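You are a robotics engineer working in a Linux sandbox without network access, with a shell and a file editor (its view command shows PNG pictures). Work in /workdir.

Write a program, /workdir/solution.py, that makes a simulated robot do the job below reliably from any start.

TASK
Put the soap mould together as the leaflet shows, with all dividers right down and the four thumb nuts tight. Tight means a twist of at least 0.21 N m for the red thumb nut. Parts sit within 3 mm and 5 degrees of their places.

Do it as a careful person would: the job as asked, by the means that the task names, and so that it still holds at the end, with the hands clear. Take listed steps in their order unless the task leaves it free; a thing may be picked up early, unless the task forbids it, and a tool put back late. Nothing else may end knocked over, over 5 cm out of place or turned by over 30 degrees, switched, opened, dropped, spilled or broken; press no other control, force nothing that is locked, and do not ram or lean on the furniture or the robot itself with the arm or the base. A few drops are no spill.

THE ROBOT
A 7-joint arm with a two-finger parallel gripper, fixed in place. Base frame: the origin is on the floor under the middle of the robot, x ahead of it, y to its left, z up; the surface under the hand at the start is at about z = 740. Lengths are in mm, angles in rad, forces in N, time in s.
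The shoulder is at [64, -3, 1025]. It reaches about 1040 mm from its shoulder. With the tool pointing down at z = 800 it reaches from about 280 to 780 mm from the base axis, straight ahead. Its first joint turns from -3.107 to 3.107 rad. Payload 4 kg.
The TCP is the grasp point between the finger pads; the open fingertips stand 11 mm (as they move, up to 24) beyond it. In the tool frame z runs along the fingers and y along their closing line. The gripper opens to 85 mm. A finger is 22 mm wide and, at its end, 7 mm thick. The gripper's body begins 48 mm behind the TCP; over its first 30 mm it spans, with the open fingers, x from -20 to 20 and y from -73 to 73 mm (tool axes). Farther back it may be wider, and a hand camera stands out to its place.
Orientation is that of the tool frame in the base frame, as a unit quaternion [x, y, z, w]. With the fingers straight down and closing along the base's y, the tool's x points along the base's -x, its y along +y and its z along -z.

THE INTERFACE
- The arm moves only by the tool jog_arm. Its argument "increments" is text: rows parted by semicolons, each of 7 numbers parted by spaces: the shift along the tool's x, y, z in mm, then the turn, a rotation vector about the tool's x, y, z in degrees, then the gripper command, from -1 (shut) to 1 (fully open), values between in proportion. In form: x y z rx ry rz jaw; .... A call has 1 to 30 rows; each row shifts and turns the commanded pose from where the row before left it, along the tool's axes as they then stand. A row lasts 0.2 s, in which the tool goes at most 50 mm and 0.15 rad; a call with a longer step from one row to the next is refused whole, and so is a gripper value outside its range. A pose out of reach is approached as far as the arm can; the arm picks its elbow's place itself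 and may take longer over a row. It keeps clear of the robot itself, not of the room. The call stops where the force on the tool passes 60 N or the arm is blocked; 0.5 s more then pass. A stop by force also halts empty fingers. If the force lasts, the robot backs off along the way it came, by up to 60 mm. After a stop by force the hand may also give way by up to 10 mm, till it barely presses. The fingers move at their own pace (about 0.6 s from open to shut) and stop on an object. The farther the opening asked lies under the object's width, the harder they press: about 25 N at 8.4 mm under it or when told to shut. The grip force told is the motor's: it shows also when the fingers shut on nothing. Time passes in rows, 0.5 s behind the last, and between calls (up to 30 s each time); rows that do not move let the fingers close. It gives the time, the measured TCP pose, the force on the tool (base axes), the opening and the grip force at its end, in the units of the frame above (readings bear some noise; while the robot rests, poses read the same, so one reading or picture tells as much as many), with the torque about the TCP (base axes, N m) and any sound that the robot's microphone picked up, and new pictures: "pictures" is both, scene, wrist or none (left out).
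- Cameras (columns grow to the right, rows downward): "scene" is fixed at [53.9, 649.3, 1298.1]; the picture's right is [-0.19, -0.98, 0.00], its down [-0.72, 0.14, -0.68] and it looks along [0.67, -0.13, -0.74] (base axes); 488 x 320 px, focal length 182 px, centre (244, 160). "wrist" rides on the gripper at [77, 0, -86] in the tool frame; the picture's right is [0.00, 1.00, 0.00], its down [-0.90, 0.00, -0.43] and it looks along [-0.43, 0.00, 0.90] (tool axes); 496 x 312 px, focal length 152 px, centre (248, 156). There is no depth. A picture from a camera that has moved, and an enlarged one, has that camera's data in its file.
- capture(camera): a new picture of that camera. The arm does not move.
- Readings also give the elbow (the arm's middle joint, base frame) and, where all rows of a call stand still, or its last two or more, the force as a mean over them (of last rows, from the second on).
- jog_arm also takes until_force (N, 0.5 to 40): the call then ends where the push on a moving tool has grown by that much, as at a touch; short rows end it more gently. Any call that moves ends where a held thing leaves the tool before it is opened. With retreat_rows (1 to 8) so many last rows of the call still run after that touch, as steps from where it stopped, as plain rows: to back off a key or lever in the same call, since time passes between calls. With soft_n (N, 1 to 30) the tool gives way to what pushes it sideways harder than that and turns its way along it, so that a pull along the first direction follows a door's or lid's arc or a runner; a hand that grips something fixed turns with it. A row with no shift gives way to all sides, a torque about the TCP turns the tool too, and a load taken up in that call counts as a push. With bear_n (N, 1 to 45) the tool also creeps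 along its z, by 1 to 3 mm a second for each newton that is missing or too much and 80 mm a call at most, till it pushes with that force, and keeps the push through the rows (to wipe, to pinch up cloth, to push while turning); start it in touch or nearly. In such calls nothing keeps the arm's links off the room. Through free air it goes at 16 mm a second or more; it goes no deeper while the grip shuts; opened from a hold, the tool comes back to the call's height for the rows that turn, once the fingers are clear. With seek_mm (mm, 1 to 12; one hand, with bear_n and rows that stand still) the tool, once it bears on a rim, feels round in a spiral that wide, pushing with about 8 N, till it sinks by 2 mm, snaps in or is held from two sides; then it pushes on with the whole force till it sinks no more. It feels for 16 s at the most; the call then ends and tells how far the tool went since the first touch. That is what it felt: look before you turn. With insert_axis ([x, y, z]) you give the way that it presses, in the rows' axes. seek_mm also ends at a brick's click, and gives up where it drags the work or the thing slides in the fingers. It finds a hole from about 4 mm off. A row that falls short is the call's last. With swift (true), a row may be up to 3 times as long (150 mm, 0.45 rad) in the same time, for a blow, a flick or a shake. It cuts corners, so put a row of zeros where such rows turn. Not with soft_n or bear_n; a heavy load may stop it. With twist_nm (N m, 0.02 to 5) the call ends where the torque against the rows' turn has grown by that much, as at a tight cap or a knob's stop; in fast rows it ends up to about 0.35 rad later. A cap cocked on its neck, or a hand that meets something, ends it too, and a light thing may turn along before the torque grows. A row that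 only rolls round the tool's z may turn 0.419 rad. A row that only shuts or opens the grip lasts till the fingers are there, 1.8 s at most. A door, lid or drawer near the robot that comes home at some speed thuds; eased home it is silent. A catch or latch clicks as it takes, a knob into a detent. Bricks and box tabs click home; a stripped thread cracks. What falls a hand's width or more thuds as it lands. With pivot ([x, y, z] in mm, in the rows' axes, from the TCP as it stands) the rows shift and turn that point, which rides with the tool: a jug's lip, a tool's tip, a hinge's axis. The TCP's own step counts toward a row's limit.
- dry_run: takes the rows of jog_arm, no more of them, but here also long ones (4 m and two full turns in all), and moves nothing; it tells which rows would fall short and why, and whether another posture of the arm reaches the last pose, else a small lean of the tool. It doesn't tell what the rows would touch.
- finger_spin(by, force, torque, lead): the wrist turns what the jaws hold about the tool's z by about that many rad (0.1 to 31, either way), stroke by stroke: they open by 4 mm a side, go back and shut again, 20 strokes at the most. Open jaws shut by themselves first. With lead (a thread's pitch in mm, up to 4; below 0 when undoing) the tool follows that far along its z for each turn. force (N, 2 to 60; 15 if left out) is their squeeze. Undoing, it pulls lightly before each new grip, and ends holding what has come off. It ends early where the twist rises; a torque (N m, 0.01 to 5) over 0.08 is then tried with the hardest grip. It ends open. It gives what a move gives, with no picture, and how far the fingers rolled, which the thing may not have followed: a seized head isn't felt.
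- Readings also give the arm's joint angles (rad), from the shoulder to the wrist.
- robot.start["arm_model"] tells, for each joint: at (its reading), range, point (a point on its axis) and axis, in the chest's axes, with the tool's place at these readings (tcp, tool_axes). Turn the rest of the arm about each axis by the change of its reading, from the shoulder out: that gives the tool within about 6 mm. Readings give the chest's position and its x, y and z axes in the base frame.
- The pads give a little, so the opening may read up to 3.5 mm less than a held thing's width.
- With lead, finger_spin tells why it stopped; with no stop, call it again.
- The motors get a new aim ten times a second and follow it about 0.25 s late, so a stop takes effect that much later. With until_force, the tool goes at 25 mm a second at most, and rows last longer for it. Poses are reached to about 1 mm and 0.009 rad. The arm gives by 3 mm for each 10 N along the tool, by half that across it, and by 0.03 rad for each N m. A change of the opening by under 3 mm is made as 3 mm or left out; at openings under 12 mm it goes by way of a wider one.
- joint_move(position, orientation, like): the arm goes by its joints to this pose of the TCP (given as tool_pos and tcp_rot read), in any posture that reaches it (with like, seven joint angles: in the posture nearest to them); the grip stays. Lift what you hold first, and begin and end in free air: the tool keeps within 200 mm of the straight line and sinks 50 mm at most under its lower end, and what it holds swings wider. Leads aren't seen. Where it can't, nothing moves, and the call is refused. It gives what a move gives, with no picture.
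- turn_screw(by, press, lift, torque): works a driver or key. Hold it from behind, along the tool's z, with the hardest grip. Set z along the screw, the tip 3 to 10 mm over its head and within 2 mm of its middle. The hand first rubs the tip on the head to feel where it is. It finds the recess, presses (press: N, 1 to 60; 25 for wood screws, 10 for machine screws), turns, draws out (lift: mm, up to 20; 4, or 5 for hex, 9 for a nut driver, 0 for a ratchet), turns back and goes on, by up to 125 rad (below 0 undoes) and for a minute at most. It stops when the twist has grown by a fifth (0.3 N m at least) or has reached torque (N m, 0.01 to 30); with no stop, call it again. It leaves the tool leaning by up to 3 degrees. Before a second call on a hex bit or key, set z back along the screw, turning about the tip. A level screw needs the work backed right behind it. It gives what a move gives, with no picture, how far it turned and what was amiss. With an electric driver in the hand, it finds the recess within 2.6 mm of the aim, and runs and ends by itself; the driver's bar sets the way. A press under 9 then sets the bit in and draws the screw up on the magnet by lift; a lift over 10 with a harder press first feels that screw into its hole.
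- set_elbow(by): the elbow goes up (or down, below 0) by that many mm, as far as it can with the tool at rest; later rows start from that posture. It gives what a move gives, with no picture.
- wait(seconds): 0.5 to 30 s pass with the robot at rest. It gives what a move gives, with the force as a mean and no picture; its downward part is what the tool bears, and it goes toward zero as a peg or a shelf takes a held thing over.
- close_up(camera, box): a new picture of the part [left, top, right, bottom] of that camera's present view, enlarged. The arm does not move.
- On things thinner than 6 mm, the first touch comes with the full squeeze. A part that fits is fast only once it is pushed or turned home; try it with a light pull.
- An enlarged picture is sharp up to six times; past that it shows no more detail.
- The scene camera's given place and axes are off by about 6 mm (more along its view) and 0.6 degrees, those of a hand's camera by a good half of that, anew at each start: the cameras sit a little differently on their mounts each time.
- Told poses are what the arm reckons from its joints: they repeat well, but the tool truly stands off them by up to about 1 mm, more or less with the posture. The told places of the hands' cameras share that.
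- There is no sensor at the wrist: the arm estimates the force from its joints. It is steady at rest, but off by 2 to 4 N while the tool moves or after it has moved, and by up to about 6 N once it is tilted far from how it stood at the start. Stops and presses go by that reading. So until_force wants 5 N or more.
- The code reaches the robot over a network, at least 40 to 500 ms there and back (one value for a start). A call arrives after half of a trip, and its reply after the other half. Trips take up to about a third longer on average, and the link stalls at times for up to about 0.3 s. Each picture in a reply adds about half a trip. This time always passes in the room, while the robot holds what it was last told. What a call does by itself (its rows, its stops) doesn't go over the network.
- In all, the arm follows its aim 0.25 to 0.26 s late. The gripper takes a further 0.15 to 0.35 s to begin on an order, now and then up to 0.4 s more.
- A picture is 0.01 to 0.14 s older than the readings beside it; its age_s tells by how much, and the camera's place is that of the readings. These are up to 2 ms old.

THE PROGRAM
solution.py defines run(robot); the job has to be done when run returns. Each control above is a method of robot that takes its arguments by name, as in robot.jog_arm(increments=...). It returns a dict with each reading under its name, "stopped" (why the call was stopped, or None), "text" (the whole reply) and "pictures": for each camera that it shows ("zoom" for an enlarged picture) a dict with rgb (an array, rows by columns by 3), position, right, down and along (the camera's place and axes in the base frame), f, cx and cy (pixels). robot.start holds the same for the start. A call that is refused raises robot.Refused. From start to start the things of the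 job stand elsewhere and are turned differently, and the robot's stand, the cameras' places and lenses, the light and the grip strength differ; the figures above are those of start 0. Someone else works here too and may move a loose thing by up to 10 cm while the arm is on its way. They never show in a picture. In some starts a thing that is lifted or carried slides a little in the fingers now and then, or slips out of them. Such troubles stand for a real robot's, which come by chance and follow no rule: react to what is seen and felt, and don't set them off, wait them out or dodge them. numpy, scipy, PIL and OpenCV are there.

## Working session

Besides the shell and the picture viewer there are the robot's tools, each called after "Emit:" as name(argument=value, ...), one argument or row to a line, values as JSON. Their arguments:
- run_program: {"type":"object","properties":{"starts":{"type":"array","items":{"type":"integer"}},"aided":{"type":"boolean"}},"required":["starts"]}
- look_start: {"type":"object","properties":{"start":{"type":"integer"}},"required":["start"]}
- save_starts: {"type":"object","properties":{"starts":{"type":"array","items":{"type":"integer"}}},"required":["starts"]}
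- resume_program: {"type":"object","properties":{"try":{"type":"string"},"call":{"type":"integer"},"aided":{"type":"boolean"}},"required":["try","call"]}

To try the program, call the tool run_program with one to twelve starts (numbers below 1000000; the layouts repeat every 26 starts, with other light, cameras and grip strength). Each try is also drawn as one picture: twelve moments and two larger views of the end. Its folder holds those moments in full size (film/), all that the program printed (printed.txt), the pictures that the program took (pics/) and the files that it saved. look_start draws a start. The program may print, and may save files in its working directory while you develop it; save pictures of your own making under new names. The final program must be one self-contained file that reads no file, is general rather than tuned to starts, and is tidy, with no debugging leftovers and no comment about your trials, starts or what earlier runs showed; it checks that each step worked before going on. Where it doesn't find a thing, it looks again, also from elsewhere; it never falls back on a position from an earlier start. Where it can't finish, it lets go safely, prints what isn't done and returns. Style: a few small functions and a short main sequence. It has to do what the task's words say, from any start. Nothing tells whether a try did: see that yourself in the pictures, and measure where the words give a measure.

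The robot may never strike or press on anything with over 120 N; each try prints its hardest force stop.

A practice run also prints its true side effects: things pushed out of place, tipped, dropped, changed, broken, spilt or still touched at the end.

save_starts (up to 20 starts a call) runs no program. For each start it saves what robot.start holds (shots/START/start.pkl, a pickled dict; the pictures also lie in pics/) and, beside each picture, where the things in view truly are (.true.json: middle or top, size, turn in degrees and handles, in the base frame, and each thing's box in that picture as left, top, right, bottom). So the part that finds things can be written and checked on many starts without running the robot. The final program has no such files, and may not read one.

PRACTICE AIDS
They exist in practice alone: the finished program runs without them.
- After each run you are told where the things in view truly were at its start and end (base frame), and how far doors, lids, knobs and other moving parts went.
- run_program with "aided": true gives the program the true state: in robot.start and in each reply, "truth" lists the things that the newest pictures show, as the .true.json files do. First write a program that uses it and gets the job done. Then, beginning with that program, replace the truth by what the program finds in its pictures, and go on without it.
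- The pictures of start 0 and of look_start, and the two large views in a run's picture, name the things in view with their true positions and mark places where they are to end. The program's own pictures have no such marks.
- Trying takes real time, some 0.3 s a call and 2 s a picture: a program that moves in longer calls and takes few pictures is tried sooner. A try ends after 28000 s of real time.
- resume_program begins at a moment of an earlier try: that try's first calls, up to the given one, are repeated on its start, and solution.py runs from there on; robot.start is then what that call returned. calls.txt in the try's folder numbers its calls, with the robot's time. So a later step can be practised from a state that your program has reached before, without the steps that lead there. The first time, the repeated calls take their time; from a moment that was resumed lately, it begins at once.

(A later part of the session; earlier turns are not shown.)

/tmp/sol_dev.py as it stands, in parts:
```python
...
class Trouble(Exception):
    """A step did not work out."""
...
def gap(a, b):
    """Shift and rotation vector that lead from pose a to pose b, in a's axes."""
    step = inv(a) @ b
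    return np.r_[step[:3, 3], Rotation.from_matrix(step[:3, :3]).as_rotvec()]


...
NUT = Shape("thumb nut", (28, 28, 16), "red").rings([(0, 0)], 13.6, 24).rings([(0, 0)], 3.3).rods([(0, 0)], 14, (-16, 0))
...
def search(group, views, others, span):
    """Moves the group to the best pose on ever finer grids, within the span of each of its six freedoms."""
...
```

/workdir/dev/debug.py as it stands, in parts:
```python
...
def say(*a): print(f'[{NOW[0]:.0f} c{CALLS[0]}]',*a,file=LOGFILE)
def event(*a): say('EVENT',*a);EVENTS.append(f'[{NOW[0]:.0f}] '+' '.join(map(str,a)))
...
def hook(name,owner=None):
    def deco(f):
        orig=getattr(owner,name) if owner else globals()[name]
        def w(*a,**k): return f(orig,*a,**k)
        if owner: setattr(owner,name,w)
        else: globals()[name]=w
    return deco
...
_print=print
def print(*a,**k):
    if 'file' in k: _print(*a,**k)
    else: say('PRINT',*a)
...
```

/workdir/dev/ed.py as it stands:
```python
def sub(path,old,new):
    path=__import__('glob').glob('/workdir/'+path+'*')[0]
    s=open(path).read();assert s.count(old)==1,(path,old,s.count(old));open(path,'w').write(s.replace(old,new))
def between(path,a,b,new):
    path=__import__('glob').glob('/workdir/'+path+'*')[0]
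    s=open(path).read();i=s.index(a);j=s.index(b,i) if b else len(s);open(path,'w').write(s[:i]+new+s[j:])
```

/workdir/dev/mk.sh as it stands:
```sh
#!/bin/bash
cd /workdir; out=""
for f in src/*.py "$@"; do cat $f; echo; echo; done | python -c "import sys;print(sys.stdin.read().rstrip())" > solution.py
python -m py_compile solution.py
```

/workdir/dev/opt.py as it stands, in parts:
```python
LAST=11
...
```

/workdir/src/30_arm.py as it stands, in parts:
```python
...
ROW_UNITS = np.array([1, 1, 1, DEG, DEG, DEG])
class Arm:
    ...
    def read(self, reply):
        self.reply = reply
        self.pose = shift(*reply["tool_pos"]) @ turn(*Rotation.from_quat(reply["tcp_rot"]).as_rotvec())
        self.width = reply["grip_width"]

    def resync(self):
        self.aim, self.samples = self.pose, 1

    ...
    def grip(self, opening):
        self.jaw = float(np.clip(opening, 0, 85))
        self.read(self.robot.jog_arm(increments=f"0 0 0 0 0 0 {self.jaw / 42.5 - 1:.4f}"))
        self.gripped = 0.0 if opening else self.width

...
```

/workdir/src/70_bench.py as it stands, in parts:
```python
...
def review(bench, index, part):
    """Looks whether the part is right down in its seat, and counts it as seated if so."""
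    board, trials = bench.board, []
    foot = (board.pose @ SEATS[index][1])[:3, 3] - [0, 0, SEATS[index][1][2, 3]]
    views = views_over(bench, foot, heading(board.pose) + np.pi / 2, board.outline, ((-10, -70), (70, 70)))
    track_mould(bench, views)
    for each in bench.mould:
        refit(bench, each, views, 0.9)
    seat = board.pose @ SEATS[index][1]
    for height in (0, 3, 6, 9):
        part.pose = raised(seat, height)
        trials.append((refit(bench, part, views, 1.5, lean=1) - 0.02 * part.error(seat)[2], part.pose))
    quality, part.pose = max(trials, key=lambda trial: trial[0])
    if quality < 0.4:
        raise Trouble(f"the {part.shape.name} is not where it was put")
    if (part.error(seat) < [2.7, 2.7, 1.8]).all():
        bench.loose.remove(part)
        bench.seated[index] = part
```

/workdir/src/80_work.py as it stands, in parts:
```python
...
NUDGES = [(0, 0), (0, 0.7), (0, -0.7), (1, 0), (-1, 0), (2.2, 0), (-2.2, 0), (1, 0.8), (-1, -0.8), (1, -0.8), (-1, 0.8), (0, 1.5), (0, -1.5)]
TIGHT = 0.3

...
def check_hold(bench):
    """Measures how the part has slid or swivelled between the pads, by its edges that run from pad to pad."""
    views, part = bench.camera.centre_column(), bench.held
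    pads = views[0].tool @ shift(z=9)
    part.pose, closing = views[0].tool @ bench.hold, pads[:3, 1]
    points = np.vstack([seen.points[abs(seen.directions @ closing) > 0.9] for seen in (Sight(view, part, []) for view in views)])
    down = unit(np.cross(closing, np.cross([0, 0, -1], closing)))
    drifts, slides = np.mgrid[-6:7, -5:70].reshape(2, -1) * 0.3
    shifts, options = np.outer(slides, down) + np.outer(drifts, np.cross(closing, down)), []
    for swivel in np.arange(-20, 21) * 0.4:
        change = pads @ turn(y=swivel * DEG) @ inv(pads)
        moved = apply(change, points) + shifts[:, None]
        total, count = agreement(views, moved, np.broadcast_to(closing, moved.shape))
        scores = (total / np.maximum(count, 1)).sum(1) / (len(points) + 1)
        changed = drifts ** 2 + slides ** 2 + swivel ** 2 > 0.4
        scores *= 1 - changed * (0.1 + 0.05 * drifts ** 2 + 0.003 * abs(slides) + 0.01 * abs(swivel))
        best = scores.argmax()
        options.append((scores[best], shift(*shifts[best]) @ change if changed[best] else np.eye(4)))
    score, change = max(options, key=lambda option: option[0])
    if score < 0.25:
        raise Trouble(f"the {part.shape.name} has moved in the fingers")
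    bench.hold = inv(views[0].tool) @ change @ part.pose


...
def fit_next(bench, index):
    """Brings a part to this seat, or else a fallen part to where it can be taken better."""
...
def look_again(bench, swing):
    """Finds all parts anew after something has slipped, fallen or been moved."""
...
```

View /workdir/runs/022_start33/film.png

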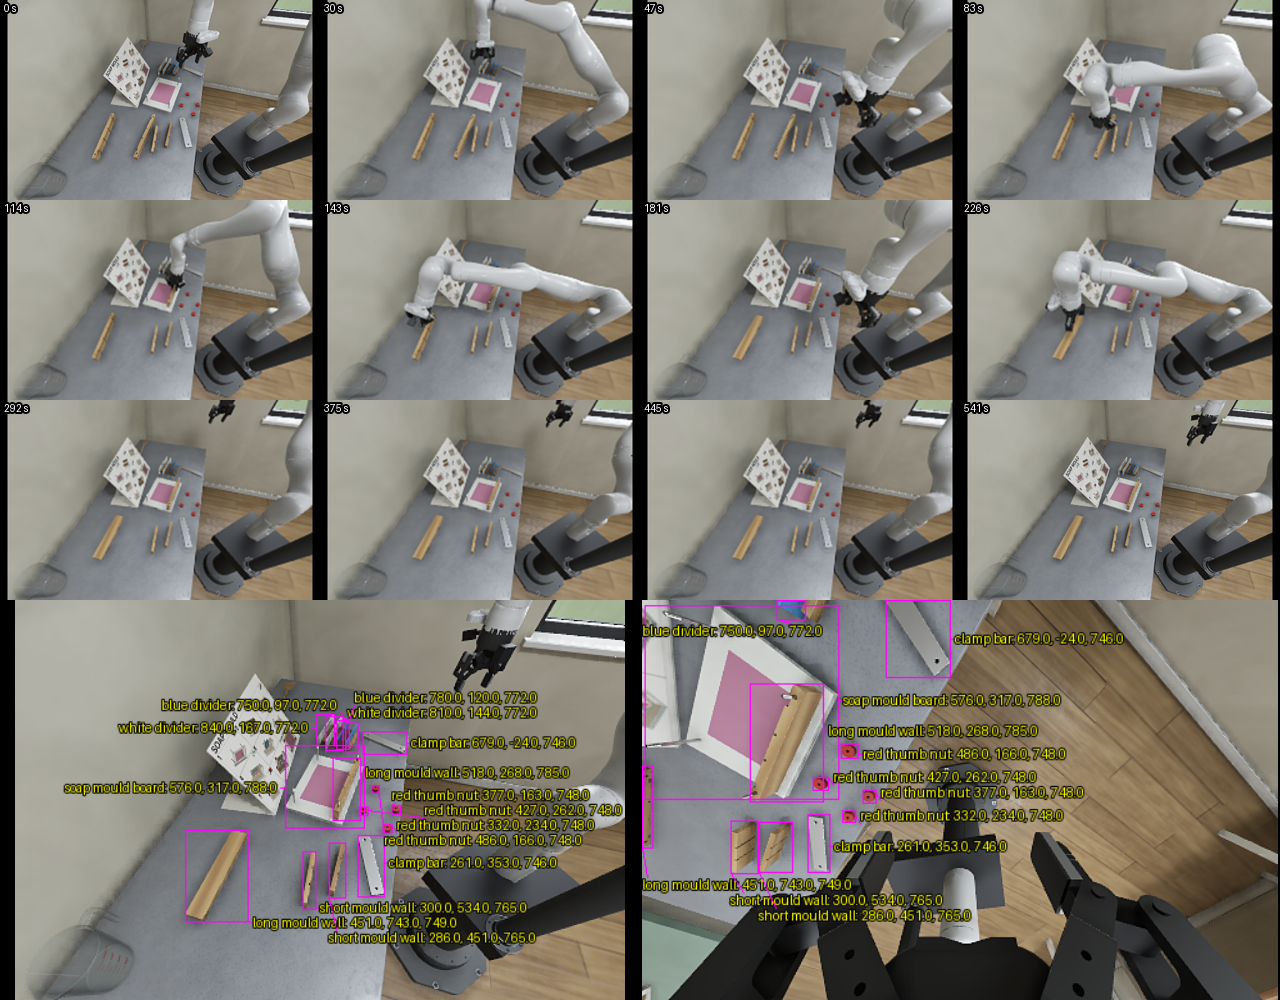

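```bash
cd /workdir; python - <<'E'
import re,glob,numpy as np
np.set_printoptions(suppress=True,precision=2,linewidth=200)
R={}
for f in glob.glob('runs/022*/log.txt'):
    for l in open(f):
        m=re.search(r'PLACED \d+ (\w+) \w+ \w+ \[(.*?)\].*\[(.*?)\]$',l.strip())
        if m: R.setdefault(m[1],[]).append(np.array((m[2]+' '+m[3]).split(),float))
for k,v in R.items():
    v=np.array(v);print(k,len(v),'max|e|',abs(v[:,:6]).max(0),'q0 min/med',v[:,6].min(),np.median(v[:,6]),'q9 max',v[:,9].max())
E
grep -h "feel.*True" runs/022*/log.txt | cut -c1-130 | head -20; grep -h spin runs/022_start{1,6}/log.txt | cut -c1-250
```

```text
long 11 max|e| [0.72 0.65 0.44 0.32 0.18 0.37] q0 min/med 0.9 0.92 q9 max 0.48
short 10 max|e| [0.88 0.56 0.52 0.44 0.19 0.63] q0 min/med 0.87 0.91 q9 max 0.58
white 10 max|e| [1.27 1.28 0.83 0.19 0.29 0.44] q0 min/med 0.77 0.92 q9 max 0.56
blue 10 max|e| [1.61 0.98 0.53 0.1  0.2  0.47] q0 min/med 0.72 0.84 q9 max 0.53
clamp 11 max|e| [1.2  0.69 0.8  1.15 0.73 0.29] q0 min/med 0.4 0.75 q9 max 0.56
thumb 5 max|e| [0.45 0.18 0.87 0.63 0.76 0.  ] q0 min/med 0.71 0.75 q9 max 0.5
[1317 c609]   feel {'force': 6, 'step': 1.3} True left [0.06 0.35 0.68] [ 0.09 -0.16  0.24] F [-0.2, 0.2, 0.9] w 25.9
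[1327 c616]   feel {'force': 6, 'step': 3} True left [ 0.28 -0.16 -9.67] [ 0.36 -0.13 -0.08] F [-0.3, -0.5, 3.0] w 25.9
[834 c507]   feel {'force': 6, 'step': 1.3} True left [ -0.17   0.96 -15.81] [-0.13 -0.33 -0.13] F [0.3, -1.2, 1.5] w 36.3
[842 c514]   feel {'force': 6, 'step': 1.3} True left [  0.33  -0.   -15.9 ] [ 0.18 -0.47 -0.29] F [-0.8, -0.6, 2.1] w 36.1
[1374 c619]   feel {'force': 6, 'step': 3} True left [ 0.81 -0.09 -8.97] [0.02 0.25 0.  ] F [1.2, 0.0, 3.5] w 26.0
[700 c464]   feel {'force': 6, 'step': 1.3} True left [ -0.46  -0.11 -10.  ] [ 0.11  0.02 -0.29] F [-0.2, 0.7, 0.7] w 36.0
[832 c562]   feel {'force': 6, 'step': 1.3} True left [0.9  0.13 1.  ] [-0.17  0.26 -0.17] F [0.5, 0.9, 2.0] w 26.0
[1294 c639]   feel {'force': 6, 'step': 1} True left [ 0.52 -0.06 -7.55] [-0.1   0.11  0.03] F [-0.3, 1.6, 3.5] w 26.0
[816 c558]   feel {'force': 6, 'step': 1.3} True left [-0.41  0.31 -9.96] [0.01 0.06 0.  ] F [-0.2, -0.4, -5.0] w 36.0
[822 c564]   feel {'force': 6, 'step': 1.3} True left [-0.45  0.01 -9.86] [0.01 0.06 0.  ] F [-0.4, 0.4, -4.7] w 36.0
[827 c570]   feel {'force': 6, 'step': 1.3} True left [ -0.37   0.41 -10.06] [0.01 0.06 0.  ] F [-0.5, -0.1, -5.2] w 36.0
[884 c617]   feel {'force': 6, 'step': 1.3} True left [ 0.18 -0.04  1.01] [-0.02  0.08  0.22] F [-1.0, -0.8, -2.3] w 28.0
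[1397 c716]   feel {'force': 6, 'step': 3} True left [ 0.56 -0.79 -0.91] [-0.05 -0.04 -0.2 ] F [-0.7, 1.3, -1.7] w 26.0
[808 c602]   feel {'force': 6, 'step': 1.3} True left [0.54 0.14 0.84] [-0.12 -0.22  0.15] F [1.6, -1.1, 1.9] w 27.6
[1303 c698]   feel {'force': 6, 'step': 3} True left [0.76 1.03 0.23] [-0.2  -0.1  -0.02] F [2.1, -0.1, 2.2] w 26.0
[882 c541]   spin [354.9, 364.1, 856.4] [0.22, 0.12, -0.06] fingers rolled: 17.802 | strokes: 6
[942 c542]   spin [355.2, 364.2, 853.9] [0.11, 0.28, 0.14] fingers rolled: 12.566 | strokes: 5
[1019 c543]   spin [355.0, 364.0, 852.4] [0.02, 0.39, -0.01] fingers rolled: 12.793 | strokes: 7 | stopped: the twist at the wrist rose to the torque asked for
[1138 c588]   spin [355.4, 364.0, 852.6] [0.13, 0.17, -0.04] fingers rolled: -12.06 | strokes: 6
[1208 c589]   spin [355.0, 364.7, 854.8] [0.08, 0.24, 0.04] fingers rolled: -12.392 | strokes: 5
[1277 c590]   spin [354.9, 364.4, 857.7] [-0.03, 0.26, -0.16] fingers rolled: -12.566 | strokes: 5
[1297 c591]   spin [354.6, 364.0, 864.2] [0.06, 0.17, -0.08] fingers rolled: -3.142 | strokes: 2 | stopped: it has come off its thread and is still held
[873 c603]   spin [438.6, 19.9, 854.5] [0.21, 0.05, 0.02] fingers rolled: 17.977 | strokes: 6
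[946 c604]   spin [438.7, 19.5, 852.8] [0.14, 0.01, 0.1] fingers rolled: 15.708 | strokes: 6
[984 c605]   spin [438.2, 19.7, 852.7] [0.14, -0.14, 0.1] fingers rolled: 4.067 | strokes: 4 | stopped: the twist at the wrist rose to the torque asked for
[1116 c670]   spin [438.7, 18.3, 852.7] [-0.34, 0.34, -0.04] fingers rolled: -12.933 | strokes: 6
[1186 c671]   spin [438.2, 18.7, 854.2] [-0.05, 0.01, -0.05] fingers rolled: -12.566 | strokes: 5
[1256 c672]   spin [438.7, 18.8, 856.0] [0.09, 0.01, -0.09] fingers rolled: -12.566 | strokes: 5
[1275 c673]   spin [438.5, 18.0, 861.5] [-0.32, 0.24, -0.12] fingers rolled: -3.142 | strokes: 2 | stopped: it has come off its thread and is still held
```

```bash
cd /workdir; awk '/PART 9 /{n++} /PART 10/{n=9} n==1' runs/022_start11/log.txt | grep -vE "False left" | cut -c1-170 | head -22; for s in 1 6 11 15 25; do grep "PLACED [89]" runs/022_start$s/log.txt | cut -c1-140; done; awk '/PART 8 /{n++} /PART 10/{n=9} n==1||n==2' runs/022_start25/log.txt | grep -E "fit.*clamp|True left|PART|HOLD" | cut -c1-150
```

```text
[778 c476] PART 9 clamp bar
[778 c476]   plan clamp bar 1 cost 21.6 w 36.0 open 50 [ 24.  -0. -15. -39.  10. 174.] tilt 26 0.6s
[778 c476]   plan clamp bar 1 cost 21.6 w 36.0 open 50 [ 24.  -0. -15. -39.  10. 174.] tilt 26 0.7s
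[792 c479]   fit 205 clamp bar q0.94 [ 0.25 -0.06 -0.01  0.    0.    0.22] n 2
[792 c479]   plan clamp bar 1 cost 21.3 w 36.0 open 50 [ 24.   0. -15. -39.  10. 174.] tilt 26 0.2s
[794 c480]   grip 49.8 50.4 0.0 F [1.2, -1.8, 1.1] J [0.499, 1.325, -0.164, 0.138, 0.567, 1.449, -1.344] pred [-0.41  1.45 -1.33]
[800 c484]   fit 206 clamp bar q0.94 [-0.21 -0.34  0.01  0.    0.   -0.01] n 2
[807 c487]   grip 0 36.8 36.4 F [0.9, 0.9, 0.7] J [0.499, 1.478, -0.129, 0.152, 0.545, 1.319, -1.398] pred [-0.42  1.3  -1.4 ]
[807 c490]   fit 207 clamp bar q0.23 [-0.57 -1.33 -0.26  0.01 -0.    0.05] n 3
[817 c495]   HOLD 208 clamp bar changed [-0.  0.  0.  0.  0.  0.] true-est [-0.08  2.51  0.57] (5, [869.0, 885.0])
[817 c495] EVENT hold clamp bar changed [-0.  0.  0.] err [-0.1  2.5  0.6]
[817 c496]   fit 209 board q0.88 [ 0.29  0.   -0.01 -0.   -0.   -0.03] n 1
[822 c500]   HOLD 210 clamp bar changed [-0.  0.  0.  0.  0.  0.] true-est [0.61 2.11 0.73] (5, [844.0, 860.0])
[822 c500] EVENT hold clamp bar changed [-0.  0.  0.] err [0.6 2.1 0.7]
[822 c501]   fit 211 board q0.90 [ 0.03  0.2   0.08 -0.   -0.   -0.02] n 1
[834 c507]   feel {'force': 6, 'step': 1.3} True left [ -0.17   0.96 -15.81] [-0.13 -0.33 -0.13] F [0.3, -1.2, 1.5] w 36.3
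[836 c511]   HOLD 212 clamp bar changed [-1.11  0.    1.65  0.    4.4  -0.  ] true-est [-0.71  1.41  0.29] (6, [821.0, 852.0])
[836 c511] EVENT hold clamp bar changed [-1.1  1.6  4.4] err [-0.7  1.4  0.3]
[842 c514]   feel {'force': 6, 'step': 1.3} True left [  0.33  -0.   -15.9 ] [ 0.18 -0.47 -0.29] F [-0.8, -0.6, 2.1] w 36.1
[843 c518]   HOLD 213 clamp bar changed [ 0.13  0.    0.94  0.    4.   -0.  ] true-est [-0.76  0.79 -0.49] (5, [821.0, 851.0])
[843 c518] EVENT hold clamp bar changed [0.1 0.9 4. ] err [-0.8  0.8 -0.5]
[853 c522]   grip 46.8 47.6 0.0 F [0.5, -0.5, 0.9] J [0.459, 0.672, -0.686, 1.892, 0.845, 0.553, -0.702] pred [0.04 0.39 0.08]
[712 c464] PLACED 8 clamp bar True [-0.01 -0.38  0.57 -0.96  0.07 -0.09] [810.0, 822.0] [0.81 0.5  0.54 0.5 ]
[774 c511] PLACED 9 clamp bar True [ 0.09 -0.69  0.23  0.65  0.04  0.29] [810.0, 822.0] [0.73 0.81 0.53 0.55]
[714 c526] PLACED 8 clamp bar True [-0.19  0.23  0.04 -1.04 -0.04  0.02] [810.0, 822.0] [0.75 0.67 0.35 0.3 ]
[771 c573] PLACED 9 clamp bar True [-0.11  0.04  0.03  0.8  -0.02  0.06] [810.0, 822.0] [0.7  0.78 0.63 0.48]
[778 c476] PLACED 8 clamp bar True [-0.73  0.63  0.   -1.08 -0.01  0.22] [810.0, 822.0] [0.8  0.48 0.43 0.5 ]
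[861 c533] PLACED 9 clamp bar True [0.85 0.44 0.61 0.67 0.24 0.16] [810.0, 822.0] [0.78 0.79 0.56 0.56]
[716 c482] PLACED 8 clamp bar True [ 0.81  0.56  0.67 -1.15 -0.14  0.27] [810.0, 822.0] [0.82 0.56 0.41 0.45]
[786 c532] PLACED 9 clamp bar True [-1.2   0.15  0.38  0.73  0.12  0.23] [810.0, 822.0] [0.71 0.76 0.57 0.48]
[711 c476] PLACED 8 clamp bar False [ 0.03 -0.01  0.8  -0.62 -0.73 -0.06] [810.0, 822.0] [0.4  0.78 0.59 0.53]
[766 c523] PLACED 8 clamp bar True [ 0.95  0.25  0.19 -0.79 -0.01  0.08] [810.0, 822.0] [0.79 0.71 0.57 0.54]
[842 c588] PLACED 9 clamp bar True [-0.24  0.17 -0.18  0.74 -0.    0.01] [810.0, 822.0] [0.68 0.61 0.63 0.39]
[649 c429] PART 8 clamp bar
[659 c432]   fit 184 clamp bar q0.86 [ 0.27 -0.22 -0.    0.    0.   -0.08] n 2
[666 c437]   fit 185 clamp bar q0.91 [-0.04  0.15 -0.01  0.    0.   -0.  ] n 2
[682 c448]   HOLD 187 clamp bar changed [-0. -0. -0.  0. -0.  0.] true-est [-0.6   0.2  -0.56] (0, [869.0, 883.0])
[686 c454]   HOLD 189 clamp bar changed [-0. -0.  0.  0.  0.  0.] true-est [-0.77 -0.21 -0.16] (0, [845.0, 858.0])
[711 c476] PART 8 clamp bar
[719 c479]   fit 205 clamp bar q0.92 [-0.36  0.17  0.02  0.    0.01  0.08] n 2
[725 c484]   fit 206 clamp bar q0.89 [-0.09 -0.22  0.03 -0.    0.    0.04] n 2
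[736 c495]   HOLD 208 clamp bar changed [ 0. -0.  0. -0.  0. -0.] true-est [ 0.15 -0.44  0.25] (1, [869.0, 883.0])
[742 c501]   HOLD 210 clamp bar changed [-0. -0.  0.  0. -0.  0.] true-est [ 0.02 -0.02  0.35] (1, [844.0, 859.0])
[766 c523] PART 9 clamp bar
[776 c526]   fit 226 clamp bar q0.94 [-0.05  0.49 -0.04  0.    0.   -0.05] n 2
[782 c531]   fit 227 clamp bar q0.94 [ 0.21 -0.11 -0.01  0.    0.    0.02] n 2
[797 c542]   HOLD 229 clamp bar changed [-0. -0. -0.  0.  0.  0.] true-est [ 0.32 -0.21 -0.84] (0, [871.0, 883.0])
[802 c548]   HOLD 231 clamp bar changed [-0. -0. -0. -0.  0.  0.] true-est [ 0.02 -0.23 -0.44] (0, [846.0, 858.0])
[816 c558]   feel {'force': 6, 'step': 1.3} True left [-0.41  0.31 -9.96] [0.01 0.06 0.  ] F [-0.2, -0.4, -5.0] w 36.0
[817 c562]   HOLD 233 clamp bar changed [-0.  0.  0. -0.  0. -0.] true-est [ 0.52 -0.29  0.26] (0, [822.0, 835.0])
[822 c564]   feel {'force': 6, 'step': 1.3} True left [-0.45  0.01 -9.86] [0.01 0.06 0.  ] F [-0.4, 0.4, -4.7] w 36.0
[823 c568]   HOLD 234 clamp bar changed [-0.  0. -0. -0.  0.  0.] true-est [ 0.37  0.3  -0.74] (0, [823.0, 835.0])
[827 c570]   feel {'force': 6, 'step': 1.3} True left [ -0.37   0.41 -10.06] [0.01 0.06 0.  ] F [-0.5, -0.1, -5.2] w 36.0
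[828 c574]   HOLD 235 clamp bar changed [ 0.  0.  0. -0. -0. -0.] true-est [ 0.47  0.31 -0.94] (0, [823.0, 835.0])
```

```bash
cd /workdir/dev; python - <<'E'
from ed import *
sub('src/80','TIGHT = 0.3','TIGHT = 0.4')
sub('src/80','np.mgrid[-6:7, -5:70]','np.mgrid[-6:7, -5:92]')
sub('src/80','for swivel in np.arange(-20, 21) * 0.4:','for swivel in [0] if part.shape is NUT else np.arange(-20, 21) * 0.4:')
sub('src/70','[2.7, 2.7, 1.8]','[2.7, 2.7, 2.3]')
E
cat > drop.py <<'E'
# stress harness: lets go of parts on the way
DROP=dict(now=None,plan=None,done=set());KINDS=[(0,1),(2,3),(4,5),(6,7),(8,9),(10,)];SHARE=.8;TRIES=4;ROWS=(1,16);LAST=11
@hook('fit_next')
def _(o,bench,index):
    if DROP['plan'] is None:
        rng=np.random.default_rng(int(np.sum(bench.camera.picture['rgb']))+SEED)
        DROP['plan']={int(rng.choice(k)):int(rng.integers(*ROWS)) for k in KINDS if rng.random()<SHARE};say('DROPS',DROP['plan'])
    DROP['index']=index;return o(bench,index)
@hook('insert')
def _(o,bench,*a):
    i=DROP['index']
    if i in DROP['plan'] and i not in DROP['done']: DROP['done'].add(i);DROP['now']=DROP['plan'][i]
    return o(bench,*a)
@hook('send',Arm)
def _(o,self,poses,**k):
    n=DROP['now']
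    if n is None: return o(self,poses,**k)
    DROP['now']=None;n=min(n,len(poses)-4);leg=[self.aim]+list(poses[:n+4])
    rows=[list(gap(a,b)/ROW_UNITS)+[-1 if i<n else (self.gripped+6)/42.5-1] for i,(a,b) in enumerate(zip(leg,leg[1:]))]
    self.read(self.robot.jog_arm(increments=';'.join(' '.join('%.3f'%v for v in r) for r in rows)));self.gripped=0;self.grip(0);self.gripped=30;self.resync()
    raise Trouble('DROPPED at row %d'%n)
def tighten(bench): bench.arm.grip(36)
@hook('review')
def _(o,bench,index,part):
    if part.shape is NUT: bench.loose.remove(part);bench.seated[index]=part
    else: o(bench,index,part)
def fill_seat(bench,index):
    for swing in (0,0,14,-14,35,0)[:TRIES+1]:
        try: fit_next(bench,index)
        except (Trouble,bench.arm.robot.Refused) as trouble: look_again(bench,swing)
        if index in bench.seated: return
    event('GAVE UP',index)
def finish(b):
    open('events.txt','w').write('\n'.join(EVENTS));_print('seated',sorted(b.seated),'sim',NOW[0],'real',round(time.time()-T0))
SEED=0
E
./mk.sh dev/debug.py dev/drop.py && echo ok
```

```text
ok
```

Emit:
run_program(
  starts=[26,28,29,30,34,35,36,38],
  aided=true,
)

```text
start 26: the program ran to its end; ended at 1167 s after 842 calls; force stops 0; side effects: none; picture: runs/023_start26/film.png
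truly, at the start (base frame, mm): soap mould board middle [452.0, 327.0, 788.0], turned -44.0 degrees; long mould wall middle [433.0, 632.0, 765.0], turned -67.0 degrees; short mould wall middle [212.0, 521.0, 765.0], turned -51.0 degrees; long mould wall middle [241.0, 597.0, 765.0], turned -48.0 degrees; short mould wall middle [229.0, 438.0, 765.0], turned -53.0 degrees; white divider middle [683.0, 202.0, 772.0], turned -47.0 degrees; blue divider middle [627.0, 151.0, 772.0], turned -47.0 degrees; clamp bar middle [142.0, 403.0, 746.0], turned -53.0 degrees; white divider middle [711.0, 228.0, 772.0], turned -47.0 degrees; blue divider middle [655.0, 177.0, 772.0], turned -47.0 degrees; clamp bar middle [500.0, 81.0, 746.0], turned 31.0 degrees; red thumb nut middle [258.0, 270.0, 748.0], turned 86.0 degrees; red thumb nut middle [343.0, 180.0, 748.0], turned 124.0 degrees; red thumb nut middle [407.0, 171.0, 748.0], turned -39.0 degrees; red thumb nut middle [373.0, 122.0, 748.0], turned 94.0 degrees; divider holder middle [669.0, 189.0, 751.0], turned -47.0 degrees
truly, at the end (base frame, mm): soap mould board middle [452.0, 327.0, 788.0], turned -44.0 degrees; long mould wall middle [505.0, 383.0, 785.0], turned 136.0 degrees; short mould wall middle [522.0, 261.0, 785.0], turned -133.0 degrees; long mould wall middle [399.0, 270.0, 785.0], turned 136.0 degrees; short mould wall middle [243.0, 337.0, 753.0], turned -47.0 degrees; white divider middle [468.0, 343.0, 784.0], turned 136.0 degrees; blue divider middle [625.0, 149.0, 772.0], turned -47.0 degrees; clamp bar middle [142.0, 403.0, 746.0], turned -53.0 degrees; white divider middle [650.0, 151.0, 777.0], turned -47.0 degrees; blue divider middle [657.0, 178.0, 772.0], turned -47.0 degrees; clamp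 bar middle [500.0, 81.0, 746.0], turned 31.0 degrees; red thumb nut middle [257.0, 268.0, 750.0], turned 90.0 degrees; red thumb nut middle [343.0, 180.0, 748.0], turned 124.0 degrees; red thumb nut middle [407.0, 171.0, 748.0], turned -39.0 degrees; red thumb nut middle [373.0, 122.0, 748.0], turned 94.0 degrees; divider holder middle [669.0, 189.0, 751.0], turned -47.0 degrees
solution.py:1175: RankWarning: Polyfit may be poorly conditioned
  slope, across = np.polyfit(*np.transpose(grooves)[:2], 1)
solution.py:1175: RankWarning: Polyfit may be poorly conditioned
  slope, across = np.polyfit(*np.transpose(grooves)[:2], 1)
ile "solution.py", line 609, in search
    scores = sum(sight.support(group[0].pose, twists, step / 2) for sight in sights(views, group, others))
  File "solution.py", line 609, in <genexpr>
    scores = sum(sight.support(group[0].pose, twists, step / 2) for sight in sights(views, group, others))
                 ~~~~~~~~~~~~~^^^^^^^^^^^^^^^^^^^^^^^^^^^^^^^^^
  File "solution.py", line 559, in support
    found = cv2.remap(field, moved.astype(np.float32), None, cv2.INTER_LINEAR)
cv2.error: OpenCV(4.12.0) /io/opencv/modules/imgproc/src/imgwarp.cpp:1713: error: (-215:Assertion failed) dst.cols < SHRT_MAX && dst.rows < SHRT_MAX && src.cols < SHRT_MAX && src.rows < SHRT_MAX in function 'remap'


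seated [0, 1, 2, 4] sim 1166.8 real 998

start 28: the program ran to its end; ended at 2676 s after 1457 calls; force stops 0; side effects: none; picture: runs/023_start28/film.png
truly, at the start (base frame, mm): soap mould board middle [462.0, 432.0, 788.0], turned -45.0 degrees; long mould wall middle [232.0, 774.0, 765.0], turned -35.0 degrees; short mould wall middle [194.0, 622.0, 765.0], turned -43.0 degrees; long mould wall middle [241.0, 656.0, 765.0], turned -50.0 degrees; short mould wall middle [145.0, 595.0, 765.0], turned -60.0 degrees; white divider middle [726.0, 276.0, 772.0], turned -64.0 degrees; blue divider middle [658.0, 243.0, 772.0], turned -64.0 degrees; clamp bar middle [78.0, 534.0, 746.0], turned -34.0 degrees; white divider middle [760.0, 293.0, 772.0], turned -64.0 degrees; blue divider middle [692.0, 259.0, 772.0], turned -64.0 degrees; clamp bar middle [570.0, 110.0, 746.0], turned -79.0 degrees; red thumb nut middle [292.0, 353.0, 748.0], turned -166.0 degrees; red thumb nut middle [445.0, 251.0, 748.0], turned -139.0 degrees; red thumb nut middle [371.0, 298.0, 748.0], turned 43.0 degrees; red thumb nut middle [406.0, 136.0, 748.0], turned -89.0 degrees; divider holder middle [709.0, 268.0, 751.0], turned -64.0 degrees
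truly, at the end (base frame, mm): soap mould board middle [462.0, 432.0, 788.0], turned -45.0 degrees; long mould wall middle [517.0, 486.0, 785.0], turned -45.0 degrees; short mould wall middle [530.0, 363.0, 785.0], turned -135.0 degrees; long mould wall middle [409.0, 377.0, 785.0], turned 135.0 degrees; short mould wall middle [395.0, 500.0, 785.0], turned 46.0 degrees; white divider middle [447.0, 415.0, 784.0], turned -45.0 degrees; blue divider middle [408.0, 377.0, 834.0], turned 75.0 degrees; clamp bar middle [384.0, 510.0, 816.0], turned -135.0 degrees; white divider middle [478.0, 447.0, 784.0], turned 135.0 degrees; blue divider middle [484.0, 410.0, 784.0], turned 45.0 degrees; clamp bar middle [542.0, 352.0, 816.0], turned 45.0 degrees; red thumb nut middle [292.0, 353.0, 748.0], turned -166.0 degrees; red thumb nut middle [428.0, 303.0, 748.0], turned -120.0 degrees; red thumb nut middle [371.0, 298.0, 748.0], turned 43.0 degrees; red thumb nut middle [329.0, 457.0, 836.0], turned 61.0 degrees
seated [0, 1, 2, 3, 4, 5, 6, 8, 9, 10] sim 2675.2 real 1963

start 29: the program ran to its end; ended at 1148 s after 769 calls; force stops 0; side effects: none; picture: runs/023_start29/film.png
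truly, at the start (base frame, mm): soap mould board middle [498.0, 341.0, 788.0], turned -41.0 degrees; long mould wall middle [316.0, 705.0, 765.0], turned 145.0 degrees; short mould wall middle [272.0, 506.0, 765.0], turned -38.0 degrees; long mould wall middle [261.0, 590.0, 765.0], turned -40.0 degrees; short mould wall middle [264.0, 459.0, 765.0], turned -47.0 degrees; white divider middle [716.0, 114.0, 772.0], turned -68.0 degrees; blue divider middle [646.0, 86.0, 772.0], turned -68.0 degrees; clamp bar middle [201.0, 376.0, 746.0], turned -50.0 degrees; white divider middle [751.0, 128.0, 772.0], turned -68.0 degrees; blue divider middle [681.0, 100.0, 772.0], turned -68.0 degrees; clamp bar middle [536.0, 26.0, 746.0], turned -64.0 degrees; red thumb nut middle [204.0, 261.0, 748.0], turned -75.0 degrees; red thumb nut middle [362.0, 131.0, 748.0], turned 37.0 degrees; red thumb nut middle [317.0, 247.0, 748.0], turned -73.0 degrees; red thumb nut middle [432.0, 163.0, 748.0], turned 3.0 degrees
truly, at the end (base frame, mm): soap mould board middle [498.0, 341.0, 788.0], turned -41.0 degrees; long mould wall middle [548.0, 399.0, 785.0], turned -41.0 degrees; short mould wall middle [571.0, 279.0, 785.0], turned 49.0 degrees; long mould wall middle [446.0, 283.0, 785.0], turned 139.0 degrees; short mould wall middle [425.0, 405.0, 785.0], turned 49.0 degrees; white divider middle [513.0, 359.0, 784.0], turned 139.0 degrees; blue divider middle [521.0, 322.0, 784.0], turned 48.0 degrees; clamp bar middle [413.0, 414.0, 816.0], turned -131.0 degrees; white divider middle [483.0, 325.0, 784.0], turned -41.0 degrees; blue divider middle [476.0, 362.0, 784.0], turned 48.0 degrees; clamp bar middle [582.0, 267.0, 816.0], turned 49.0 degrees; red thumb nut middle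 [204.0, 261.0, 748.0], turned -75.0 degrees; red thumb nut middle [362.0, 131.0, 748.0], turned 37.0 degrees; red thumb nut middle [363.0, 357.0, 836.0], turned 72.0 degrees; red thumb nut middle [427.0, 199.0, 748.0], turned 33.0 degrees
seated [0, 1, 2, 3, 4, 5, 6, 7, 8, 9, 10] sim 1147.6 real 965

start 30: the program ran to its end; ended at 617 s after 413 calls; force stops 0; side effects: none; picture: runs/023_start30/film.png
truly, at the start (base frame, mm): soap mould board middle [531.0, -180.0, 788.0], turned -94.0 degrees; long mould wall middle [597.0, 190.0, 765.0], turned -85.0 degrees; short mould wall middle [483.0, 78.0, 765.0], turned -89.0 degrees; long mould wall middle [544.0, 200.0, 765.0], turned -90.0 degrees; short mould wall middle [426.0, 109.0, 765.0], turned -88.0 degrees; white divider middle [565.0, -449.0, 772.0], turned -87.0 degrees; blue divider middle [489.0, -453.0, 772.0], turned -87.0 degrees; clamp bar middle [344.0, 134.0, 746.0], turned -112.0 degrees; white divider middle [603.0, -447.0, 772.0], turned -87.0 degrees; blue divider middle [527.0, -451.0, 772.0], turned -87.0 degrees; clamp bar middle [381.0, -495.0, 746.0], turned -114.0 degrees; red thumb nut middle [326.0, -47.0, 748.0], turned 7.0 degrees; red thumb nut middle [302.0, -261.0, 748.0], turned -167.0 degrees; red thumb nut middle [347.0, -166.0, 748.0], turned 75.0 degrees; red thumb nut middle [359.0, -310.0, 748.0], turned -111.0 degrees; divider holder middle [546.0, -450.0, 751.0], turned -87.0 degrees
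truly, at the end (base frame, mm): soap mould board middle [531.0, -180.0, 788.0], turned -94.0 degrees; long mould wall middle [608.0, -186.0, 785.0], turned -94.0 degrees; short mould wall middle [524.0, -277.0, 785.0], turned 176.0 degrees; long mould wall middle [456.0, -175.0, 785.0], turned 86.0 degrees; short mould wall middle [539.0, -85.0, 785.0], turned -4.0 degrees; white divider middle [524.0, -203.0, 791.0], turned -105.0 degrees; blue divider middle [489.0, -453.0, 772.0], turned -87.0 degrees; clamp bar middle [344.0, 134.0, 746.0], turned -112.0 degrees; white divider middle [603.0, -447.0, 772.0], turned -87.0 degrees; blue divider middle [527.0, -451.0, 772.0], turned -87.0 degrees; clamp bar middle [381.0, -495.0, 746.0], turned -114.0 degrees; red thumb nut middle [326.0, -47.0, 748.0], turned 7.0 degrees; red thumb nut middle [302.0, -261.0, 748.0], turned -167.0 degrees; red thumb nut middle [347.0, -166.0, 748.0], turned 75.0 degrees; red thumb nut middle [359.0, -310.0, 748.0], turned -111.0 degrees; soap mould leaflet middle [792.0, -83.0, 873.0], turned -81.0 degrees
ile "solution.py", line 609, in search
    scores = sum(sight.support(group[0].pose, twists, step / 2) for sight in sights(views, group, others))
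  File "solution.py", line 609, in <genexpr>
    scores = sum(sight.support(group[0].pose, twists, step / 2) for sight in sights(views, group, others))
                 ~~~~~~~~~~~~~^^^^^^^^^^^^^^^^^^^^^^^^^^^^^^^^^
  File "solution.py", line 559, in support
    found = cv2.remap(field, moved.astype(np.float32), None, cv2.INTER_LINEAR)
cv2.error: OpenCV(4.12.0) /io/opencv/modules/imgproc/src/imgwarp.cpp:1713: error: (-215:Assertion failed) dst.cols < SHRT_MAX && dst.rows < SHRT_MAX && src.cols < SHRT_MAX && src.rows < SHRT_MAX in function 'remap'


seated [0, 1, 2, 3] sim 616.6 real 482

start 34: the program ran to its end; ended at 360 s after 216 calls; force stops 0; side effects: none; picture: runs/023_start34/film.png
truly, at the start (base frame, mm): soap mould board middle [504.0, 295.0, 788.0], turned -46.0 degrees; long mould wall middle [317.0, 607.0, 765.0], turned 128.0 degrees; short mould wall middle [310.0, 463.0, 765.0], turned -37.0 degrees; long mould wall middle [320.0, 521.0, 765.0], turned -47.0 degrees; short mould wall middle [224.0, 456.0, 765.0], turned -49.0 degrees; white divider middle [762.0, 88.0, 772.0], turned -19.0 degrees; blue divider middle [737.0, 16.0, 772.0], turned -19.0 degrees; clamp bar middle [268.0, 323.0, 746.0], turned 139.0 degrees; white divider middle [774.0, 124.0, 772.0], turned -19.0 degrees; blue divider middle [750.0, 52.0, 772.0], turned -19.0 degrees; clamp bar middle [572.0, -4.0, 746.0], turned 115.0 degrees; red thumb nut middle [269.0, 240.0, 748.0], turned -59.0 degrees; red thumb nut middle [361.0, 137.0, 748.0], turned -45.0 degrees; red thumb nut middle [429.0, 75.0, 748.0], turned 117.0 degrees; red thumb nut middle [620.0, 130.0, 748.0], turned -61.0 degrees; divider holder middle [756.0, 70.0, 751.0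], turned -19.0 degrees
truly, at the end (base frame, mm): soap mould board middle [510.0, 257.0, 788.0], turned -44.0 degrees; long mould wall middle [509.0, 259.0, 890.0], turned 106.0 degrees; short mould wall middle [323.0, 481.0, 746.0], turned -42.0 degrees; long mould wall middle [327.0, 528.0, 765.0], turned -43.0 degrees; short mould wall middle [222.0, 454.0, 765.0], turned -49.0 degrees; white divider middle [762.0, 88.0, 772.0], turned -19.0 degrees; blue divider middle [737.0, 16.0, 772.0], turned -19.0 degrees; clamp bar middle [267.0, 322.0, 746.0], turned 139.0 degrees; white divider middle [774.0, 124.0, 772.0], turned -19.0 degrees; blue divider middle [750.0, 52.0, 772.0], turned -19.0 degrees; clamp bar middle [572.0, -4.0, 746.0], turned 115.0 degrees; red thumb nut middle [269.0, 240.0, 748.0], turned -59.0 degrees; red thumb nut middle [361.0, 137.0, 748.0], turned -45.0 degrees; red thumb nut middle [429.0, 75.0, 748.0], turned 117.0 degrees; red thumb nut middle [620.0, 130.0, 748.0], turned -61.0 degrees
seated [] sim 360.3 real 328

start 35: the program ran to its end; ended at 1115 s after 611 calls; force stops 0; side effects: none; picture: runs/023_start35/film.png
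truly, at the start (base frame, mm): soap mould board middle [458.0, 480.0, 788.0], turned -45.0 degrees; long mould wall middle [285.0, 756.0, 765.0], turned -47.0 degrees; short mould wall middle [233.0, 613.0, 765.0], turned -39.0 degrees; long mould wall middle [224.0, 728.0, 765.0], turned -51.0 degrees; short mould wall middle [187.0, 552.0, 765.0], turned -47.0 degrees; white divider middle [711.0, 280.0, 772.0], turned -37.0 degrees; blue divider middle [666.0, 220.0, 772.0], turned -37.0 degrees; clamp bar middle [148.0, 505.0, 746.0], turned 134.0 degrees; white divider middle [734.0, 311.0, 772.0], turned -37.0 degrees; blue divider middle [688.0, 250.0, 772.0], turned -37.0 degrees; clamp bar middle [508.0, 127.0, 746.0], turned 176.0 degrees; red thumb nut middle [241.0, 344.0, 748.0], turned 59.0 degrees; red thumb nut middle [324.0, 333.0, 748.0], turned -62.0 degrees; red thumb nut middle [298.0, 265.0, 748.0], turned -20.0 degrees; red thumb nut middle [366.0, 228.0, 748.0], turned 138.0 degrees
truly, at the end (base frame, mm): soap mould board middle [458.0, 480.0, 788.0], turned -45.0 degrees; long mould wall middle [512.0, 534.0, 785.0], turned -45.0 degrees; short mould wall middle [390.0, 549.0, 785.0], turned 45.0 degrees; long mould wall middle [404.0, 427.0, 785.0], turned 135.0 degrees; short mould wall middle [526.0, 413.0, 785.0], turned -135.0 degrees; white divider middle [474.0, 497.0, 784.0], turned -45.0 degrees; blue divider middle [666.0, 220.0, 772.0], turned -37.0 degrees; clamp bar middle [148.0, 505.0, 746.0], turned 134.0 degrees; white divider middle [604.0, 321.0, 754.0], turned 30.0 degrees; blue divider middle [688.0, 250.0, 772.0], turned -37.0 degrees; clamp bar middle [508.0, 127.0, 746.0], turned 176.0 degrees; red thumb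 nut middle [241.0, 344.0, 748.0], turned 59.0 degrees; red thumb nut middle [324.0, 333.0, 748.0], turned -62.0 degrees; red thumb nut middle [298.0, 265.0, 748.0], turned -20.0 degrees; red thumb nut middle [366.0, 228.0, 748.0], turned 138.0 degrees
ile "solution.py", line 609, in search
    scores = sum(sight.support(group[0].pose, twists, step / 2) for sight in sights(views, group, others))
  File "solution.py", line 609, in <genexpr>
    scores = sum(sight.support(group[0].pose, twists, step / 2) for sight in sights(views, group, others))
                 ~~~~~~~~~~~~~^^^^^^^^^^^^^^^^^^^^^^^^^^^^^^^^^
  File "solution.py", line 559, in support
    found = cv2.remap(field, moved.astype(np.float32), None, cv2.INTER_LINEAR)
cv2.error: OpenCV(4.12.0) /io/opencv/modules/imgproc/src/imgwarp.cpp:1713: error: (-215:Assertion failed) dst.cols < SHRT_MAX && dst.rows < SHRT_MAX && src.cols < SHRT_MAX && src.rows < SHRT_MAX in function 'remap'


seated [0, 1, 2, 3, 4] sim 1114.4 real 820

start 36: the program ran to its end; ended at 4158 s after 2575 calls; force stops 1, the hardest at 60 N; side effects: sm side1 was dropped, not set down; sm end1 was dropped, not set down; sm bar2 was dropped, not set down; picture: runs/023_start36/film.png
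truly, at the start (base frame, mm): soap mould board middle [522.0, 386.0, 788.0], turned -45.0 degrees; long mould wall middle [405.0, 688.0, 765.0], turned -48.0 degrees; short mould wall middle [255.0, 580.0, 765.0], turned -57.0 degrees; long mould wall middle [317.0, 611.0, 765.0], turned -37.0 degrees; short mould wall middle [241.0, 439.0, 765.0], turned -41.0 degrees; white divider middle [780.0, 156.0, 772.0], turned -50.0 degrees; blue divider middle [722.0, 107.0, 772.0], turned -50.0 degrees; clamp bar middle [161.0, 418.0, 746.0], turned -39.0 degrees; white divider middle [809.0, 180.0, 772.0], turned -50.0 degrees; blue divider middle [751.0, 131.0, 772.0], turned -50.0 degrees; clamp bar middle [565.0, 96.0, 746.0], turned -38.0 degrees; red thumb nut middle [364.0, 306.0, 748.0], turned 158.0 degrees; red thumb nut middle [340.0, 232.0, 748.0], turned 93.0 degrees; red thumb nut middle [406.0, 273.0, 748.0], turned 107.0 degrees; red thumb nut middle [422.0, 167.0, 748.0], turned 4.0 degrees
truly, at the end (base frame, mm): soap mould board middle [522.0, 386.0, 788.0], turned -45.0 degrees; long mould wall middle [577.0, 440.0, 785.0], turned -45.0 degrees; short mould wall middle [455.0, 454.0, 785.0], turned 45.0 degrees; long mould wall middle [468.0, 332.0, 785.0], turned 135.0 degrees; short mould wall middle [589.0, 317.0, 785.0], turned -135.0 degrees; white divider middle [689.0, 112.0, 742.0], turned -64.0 degrees; blue divider middle [597.0, 210.0, 742.0], turned 23.0 degrees; clamp bar middle [602.0, 307.0, 816.0], turned 45.0 degrees; white divider middle [538.0, 401.0, 784.0], turned 134.0 degrees; blue divider middle [810.0, 164.0, 764.0], turned -56.0 degrees; clamp bar middle [444.0, 466.0, 816.0], turned 45.0 degrees; red thumb nut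 middle [371.0, 336.0, 748.0], turned -166.0 degrees; red thumb nut middle [340.0, 232.0, 748.0], turned 93.0 degrees; red thumb nut middle [389.0, 412.0, 836.0], turned -104.0 degrees; red thumb nut middle [422.0, 167.0, 748.0], turned 4.0 degrees
seated [0, 1, 2, 3, 4, 8, 9, 10] sim 4158.2 real 3381

start 38: the program ran to its end; ended at 1972 s after 1162 calls; force stops 0; side effects: none; picture: runs/023_start38/film.png
truly, at the start (base frame, mm): soap mould board middle [539.0, 321.0, 788.0], turned -45.0 degrees; long mould wall middle [343.0, 641.0, 765.0], turned -37.0 degrees; short mould wall middle [314.0, 518.0, 765.0], turned -43.0 degrees; long mould wall middle [333.0, 565.0, 765.0], turned -41.0 degrees; short mould wall middle [316.0, 426.0, 765.0], turned -47.0 degrees; white divider middle [713.0, 76.0, 772.0], turned -34.0 degrees; blue divider middle [671.0, 13.0, 772.0], turned -34.0 degrees; clamp bar middle [223.0, 387.0, 746.0], turned -39.0 degrees; white divider middle [734.0, 108.0, 772.0], turned -34.0 degrees; blue divider middle [692.0, 45.0, 772.0], turned -34.0 degrees; clamp bar middle [580.0, 5.0, 746.0], turned 135.0 degrees; red thumb nut middle [341.0, 283.0, 748.0], turned 23.0 degrees; red thumb nut middle [378.0, 228.0, 748.0], turned 74.0 degrees; red thumb nut middle [484.0, 145.0, 748.0], turned 88.0 degrees; red thumb nut middle [553.0, 114.0, 748.0], turned 81.0 degrees
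truly, at the end (base frame, mm): soap mould board middle [539.0, 321.0, 788.0], turned -45.0 degrees; long mould wall middle [595.0, 375.0, 785.0], turned -45.0 degrees; short mould wall middle [606.0, 252.0, 785.0], turned 45.0 degrees; long mould wall middle [484.0, 267.0, 785.0], turned 135.0 degrees; short mould wall middle [473.0, 390.0, 785.0], turned 45.0 degrees; white divider middle [556.0, 337.0, 784.0], turned 134.0 degrees; blue divider middle [561.0, 300.0, 784.0], turned 44.0 degrees; clamp bar middle [461.0, 401.0, 816.0], turned 45.0 degrees; white divider middle [524.0, 306.0, 784.0], turned 134.0 degrees; blue divider middle [519.0, 342.0, 784.0], turned 44.0 degrees; clamp bar middle [619.0, 241.0, 816.0], turned -135.0 degrees; red thumb nut middle [318.0, 258.0, 748.0], turned -131.0 degrees; red thumb nut middle [406.0, 347.0, 836.0], turned -154.0 degrees; red thumb nut middle [476.0, 136.0, 748.0], turned 81.0 degrees; red thumb nut middle [516.0, 93.0, 753.0], turned -125.0 degrees
seated [0, 1, 2, 3, 4, 5, 6, 7, 8, 9, 10] sim 1972.1 real 1572
```

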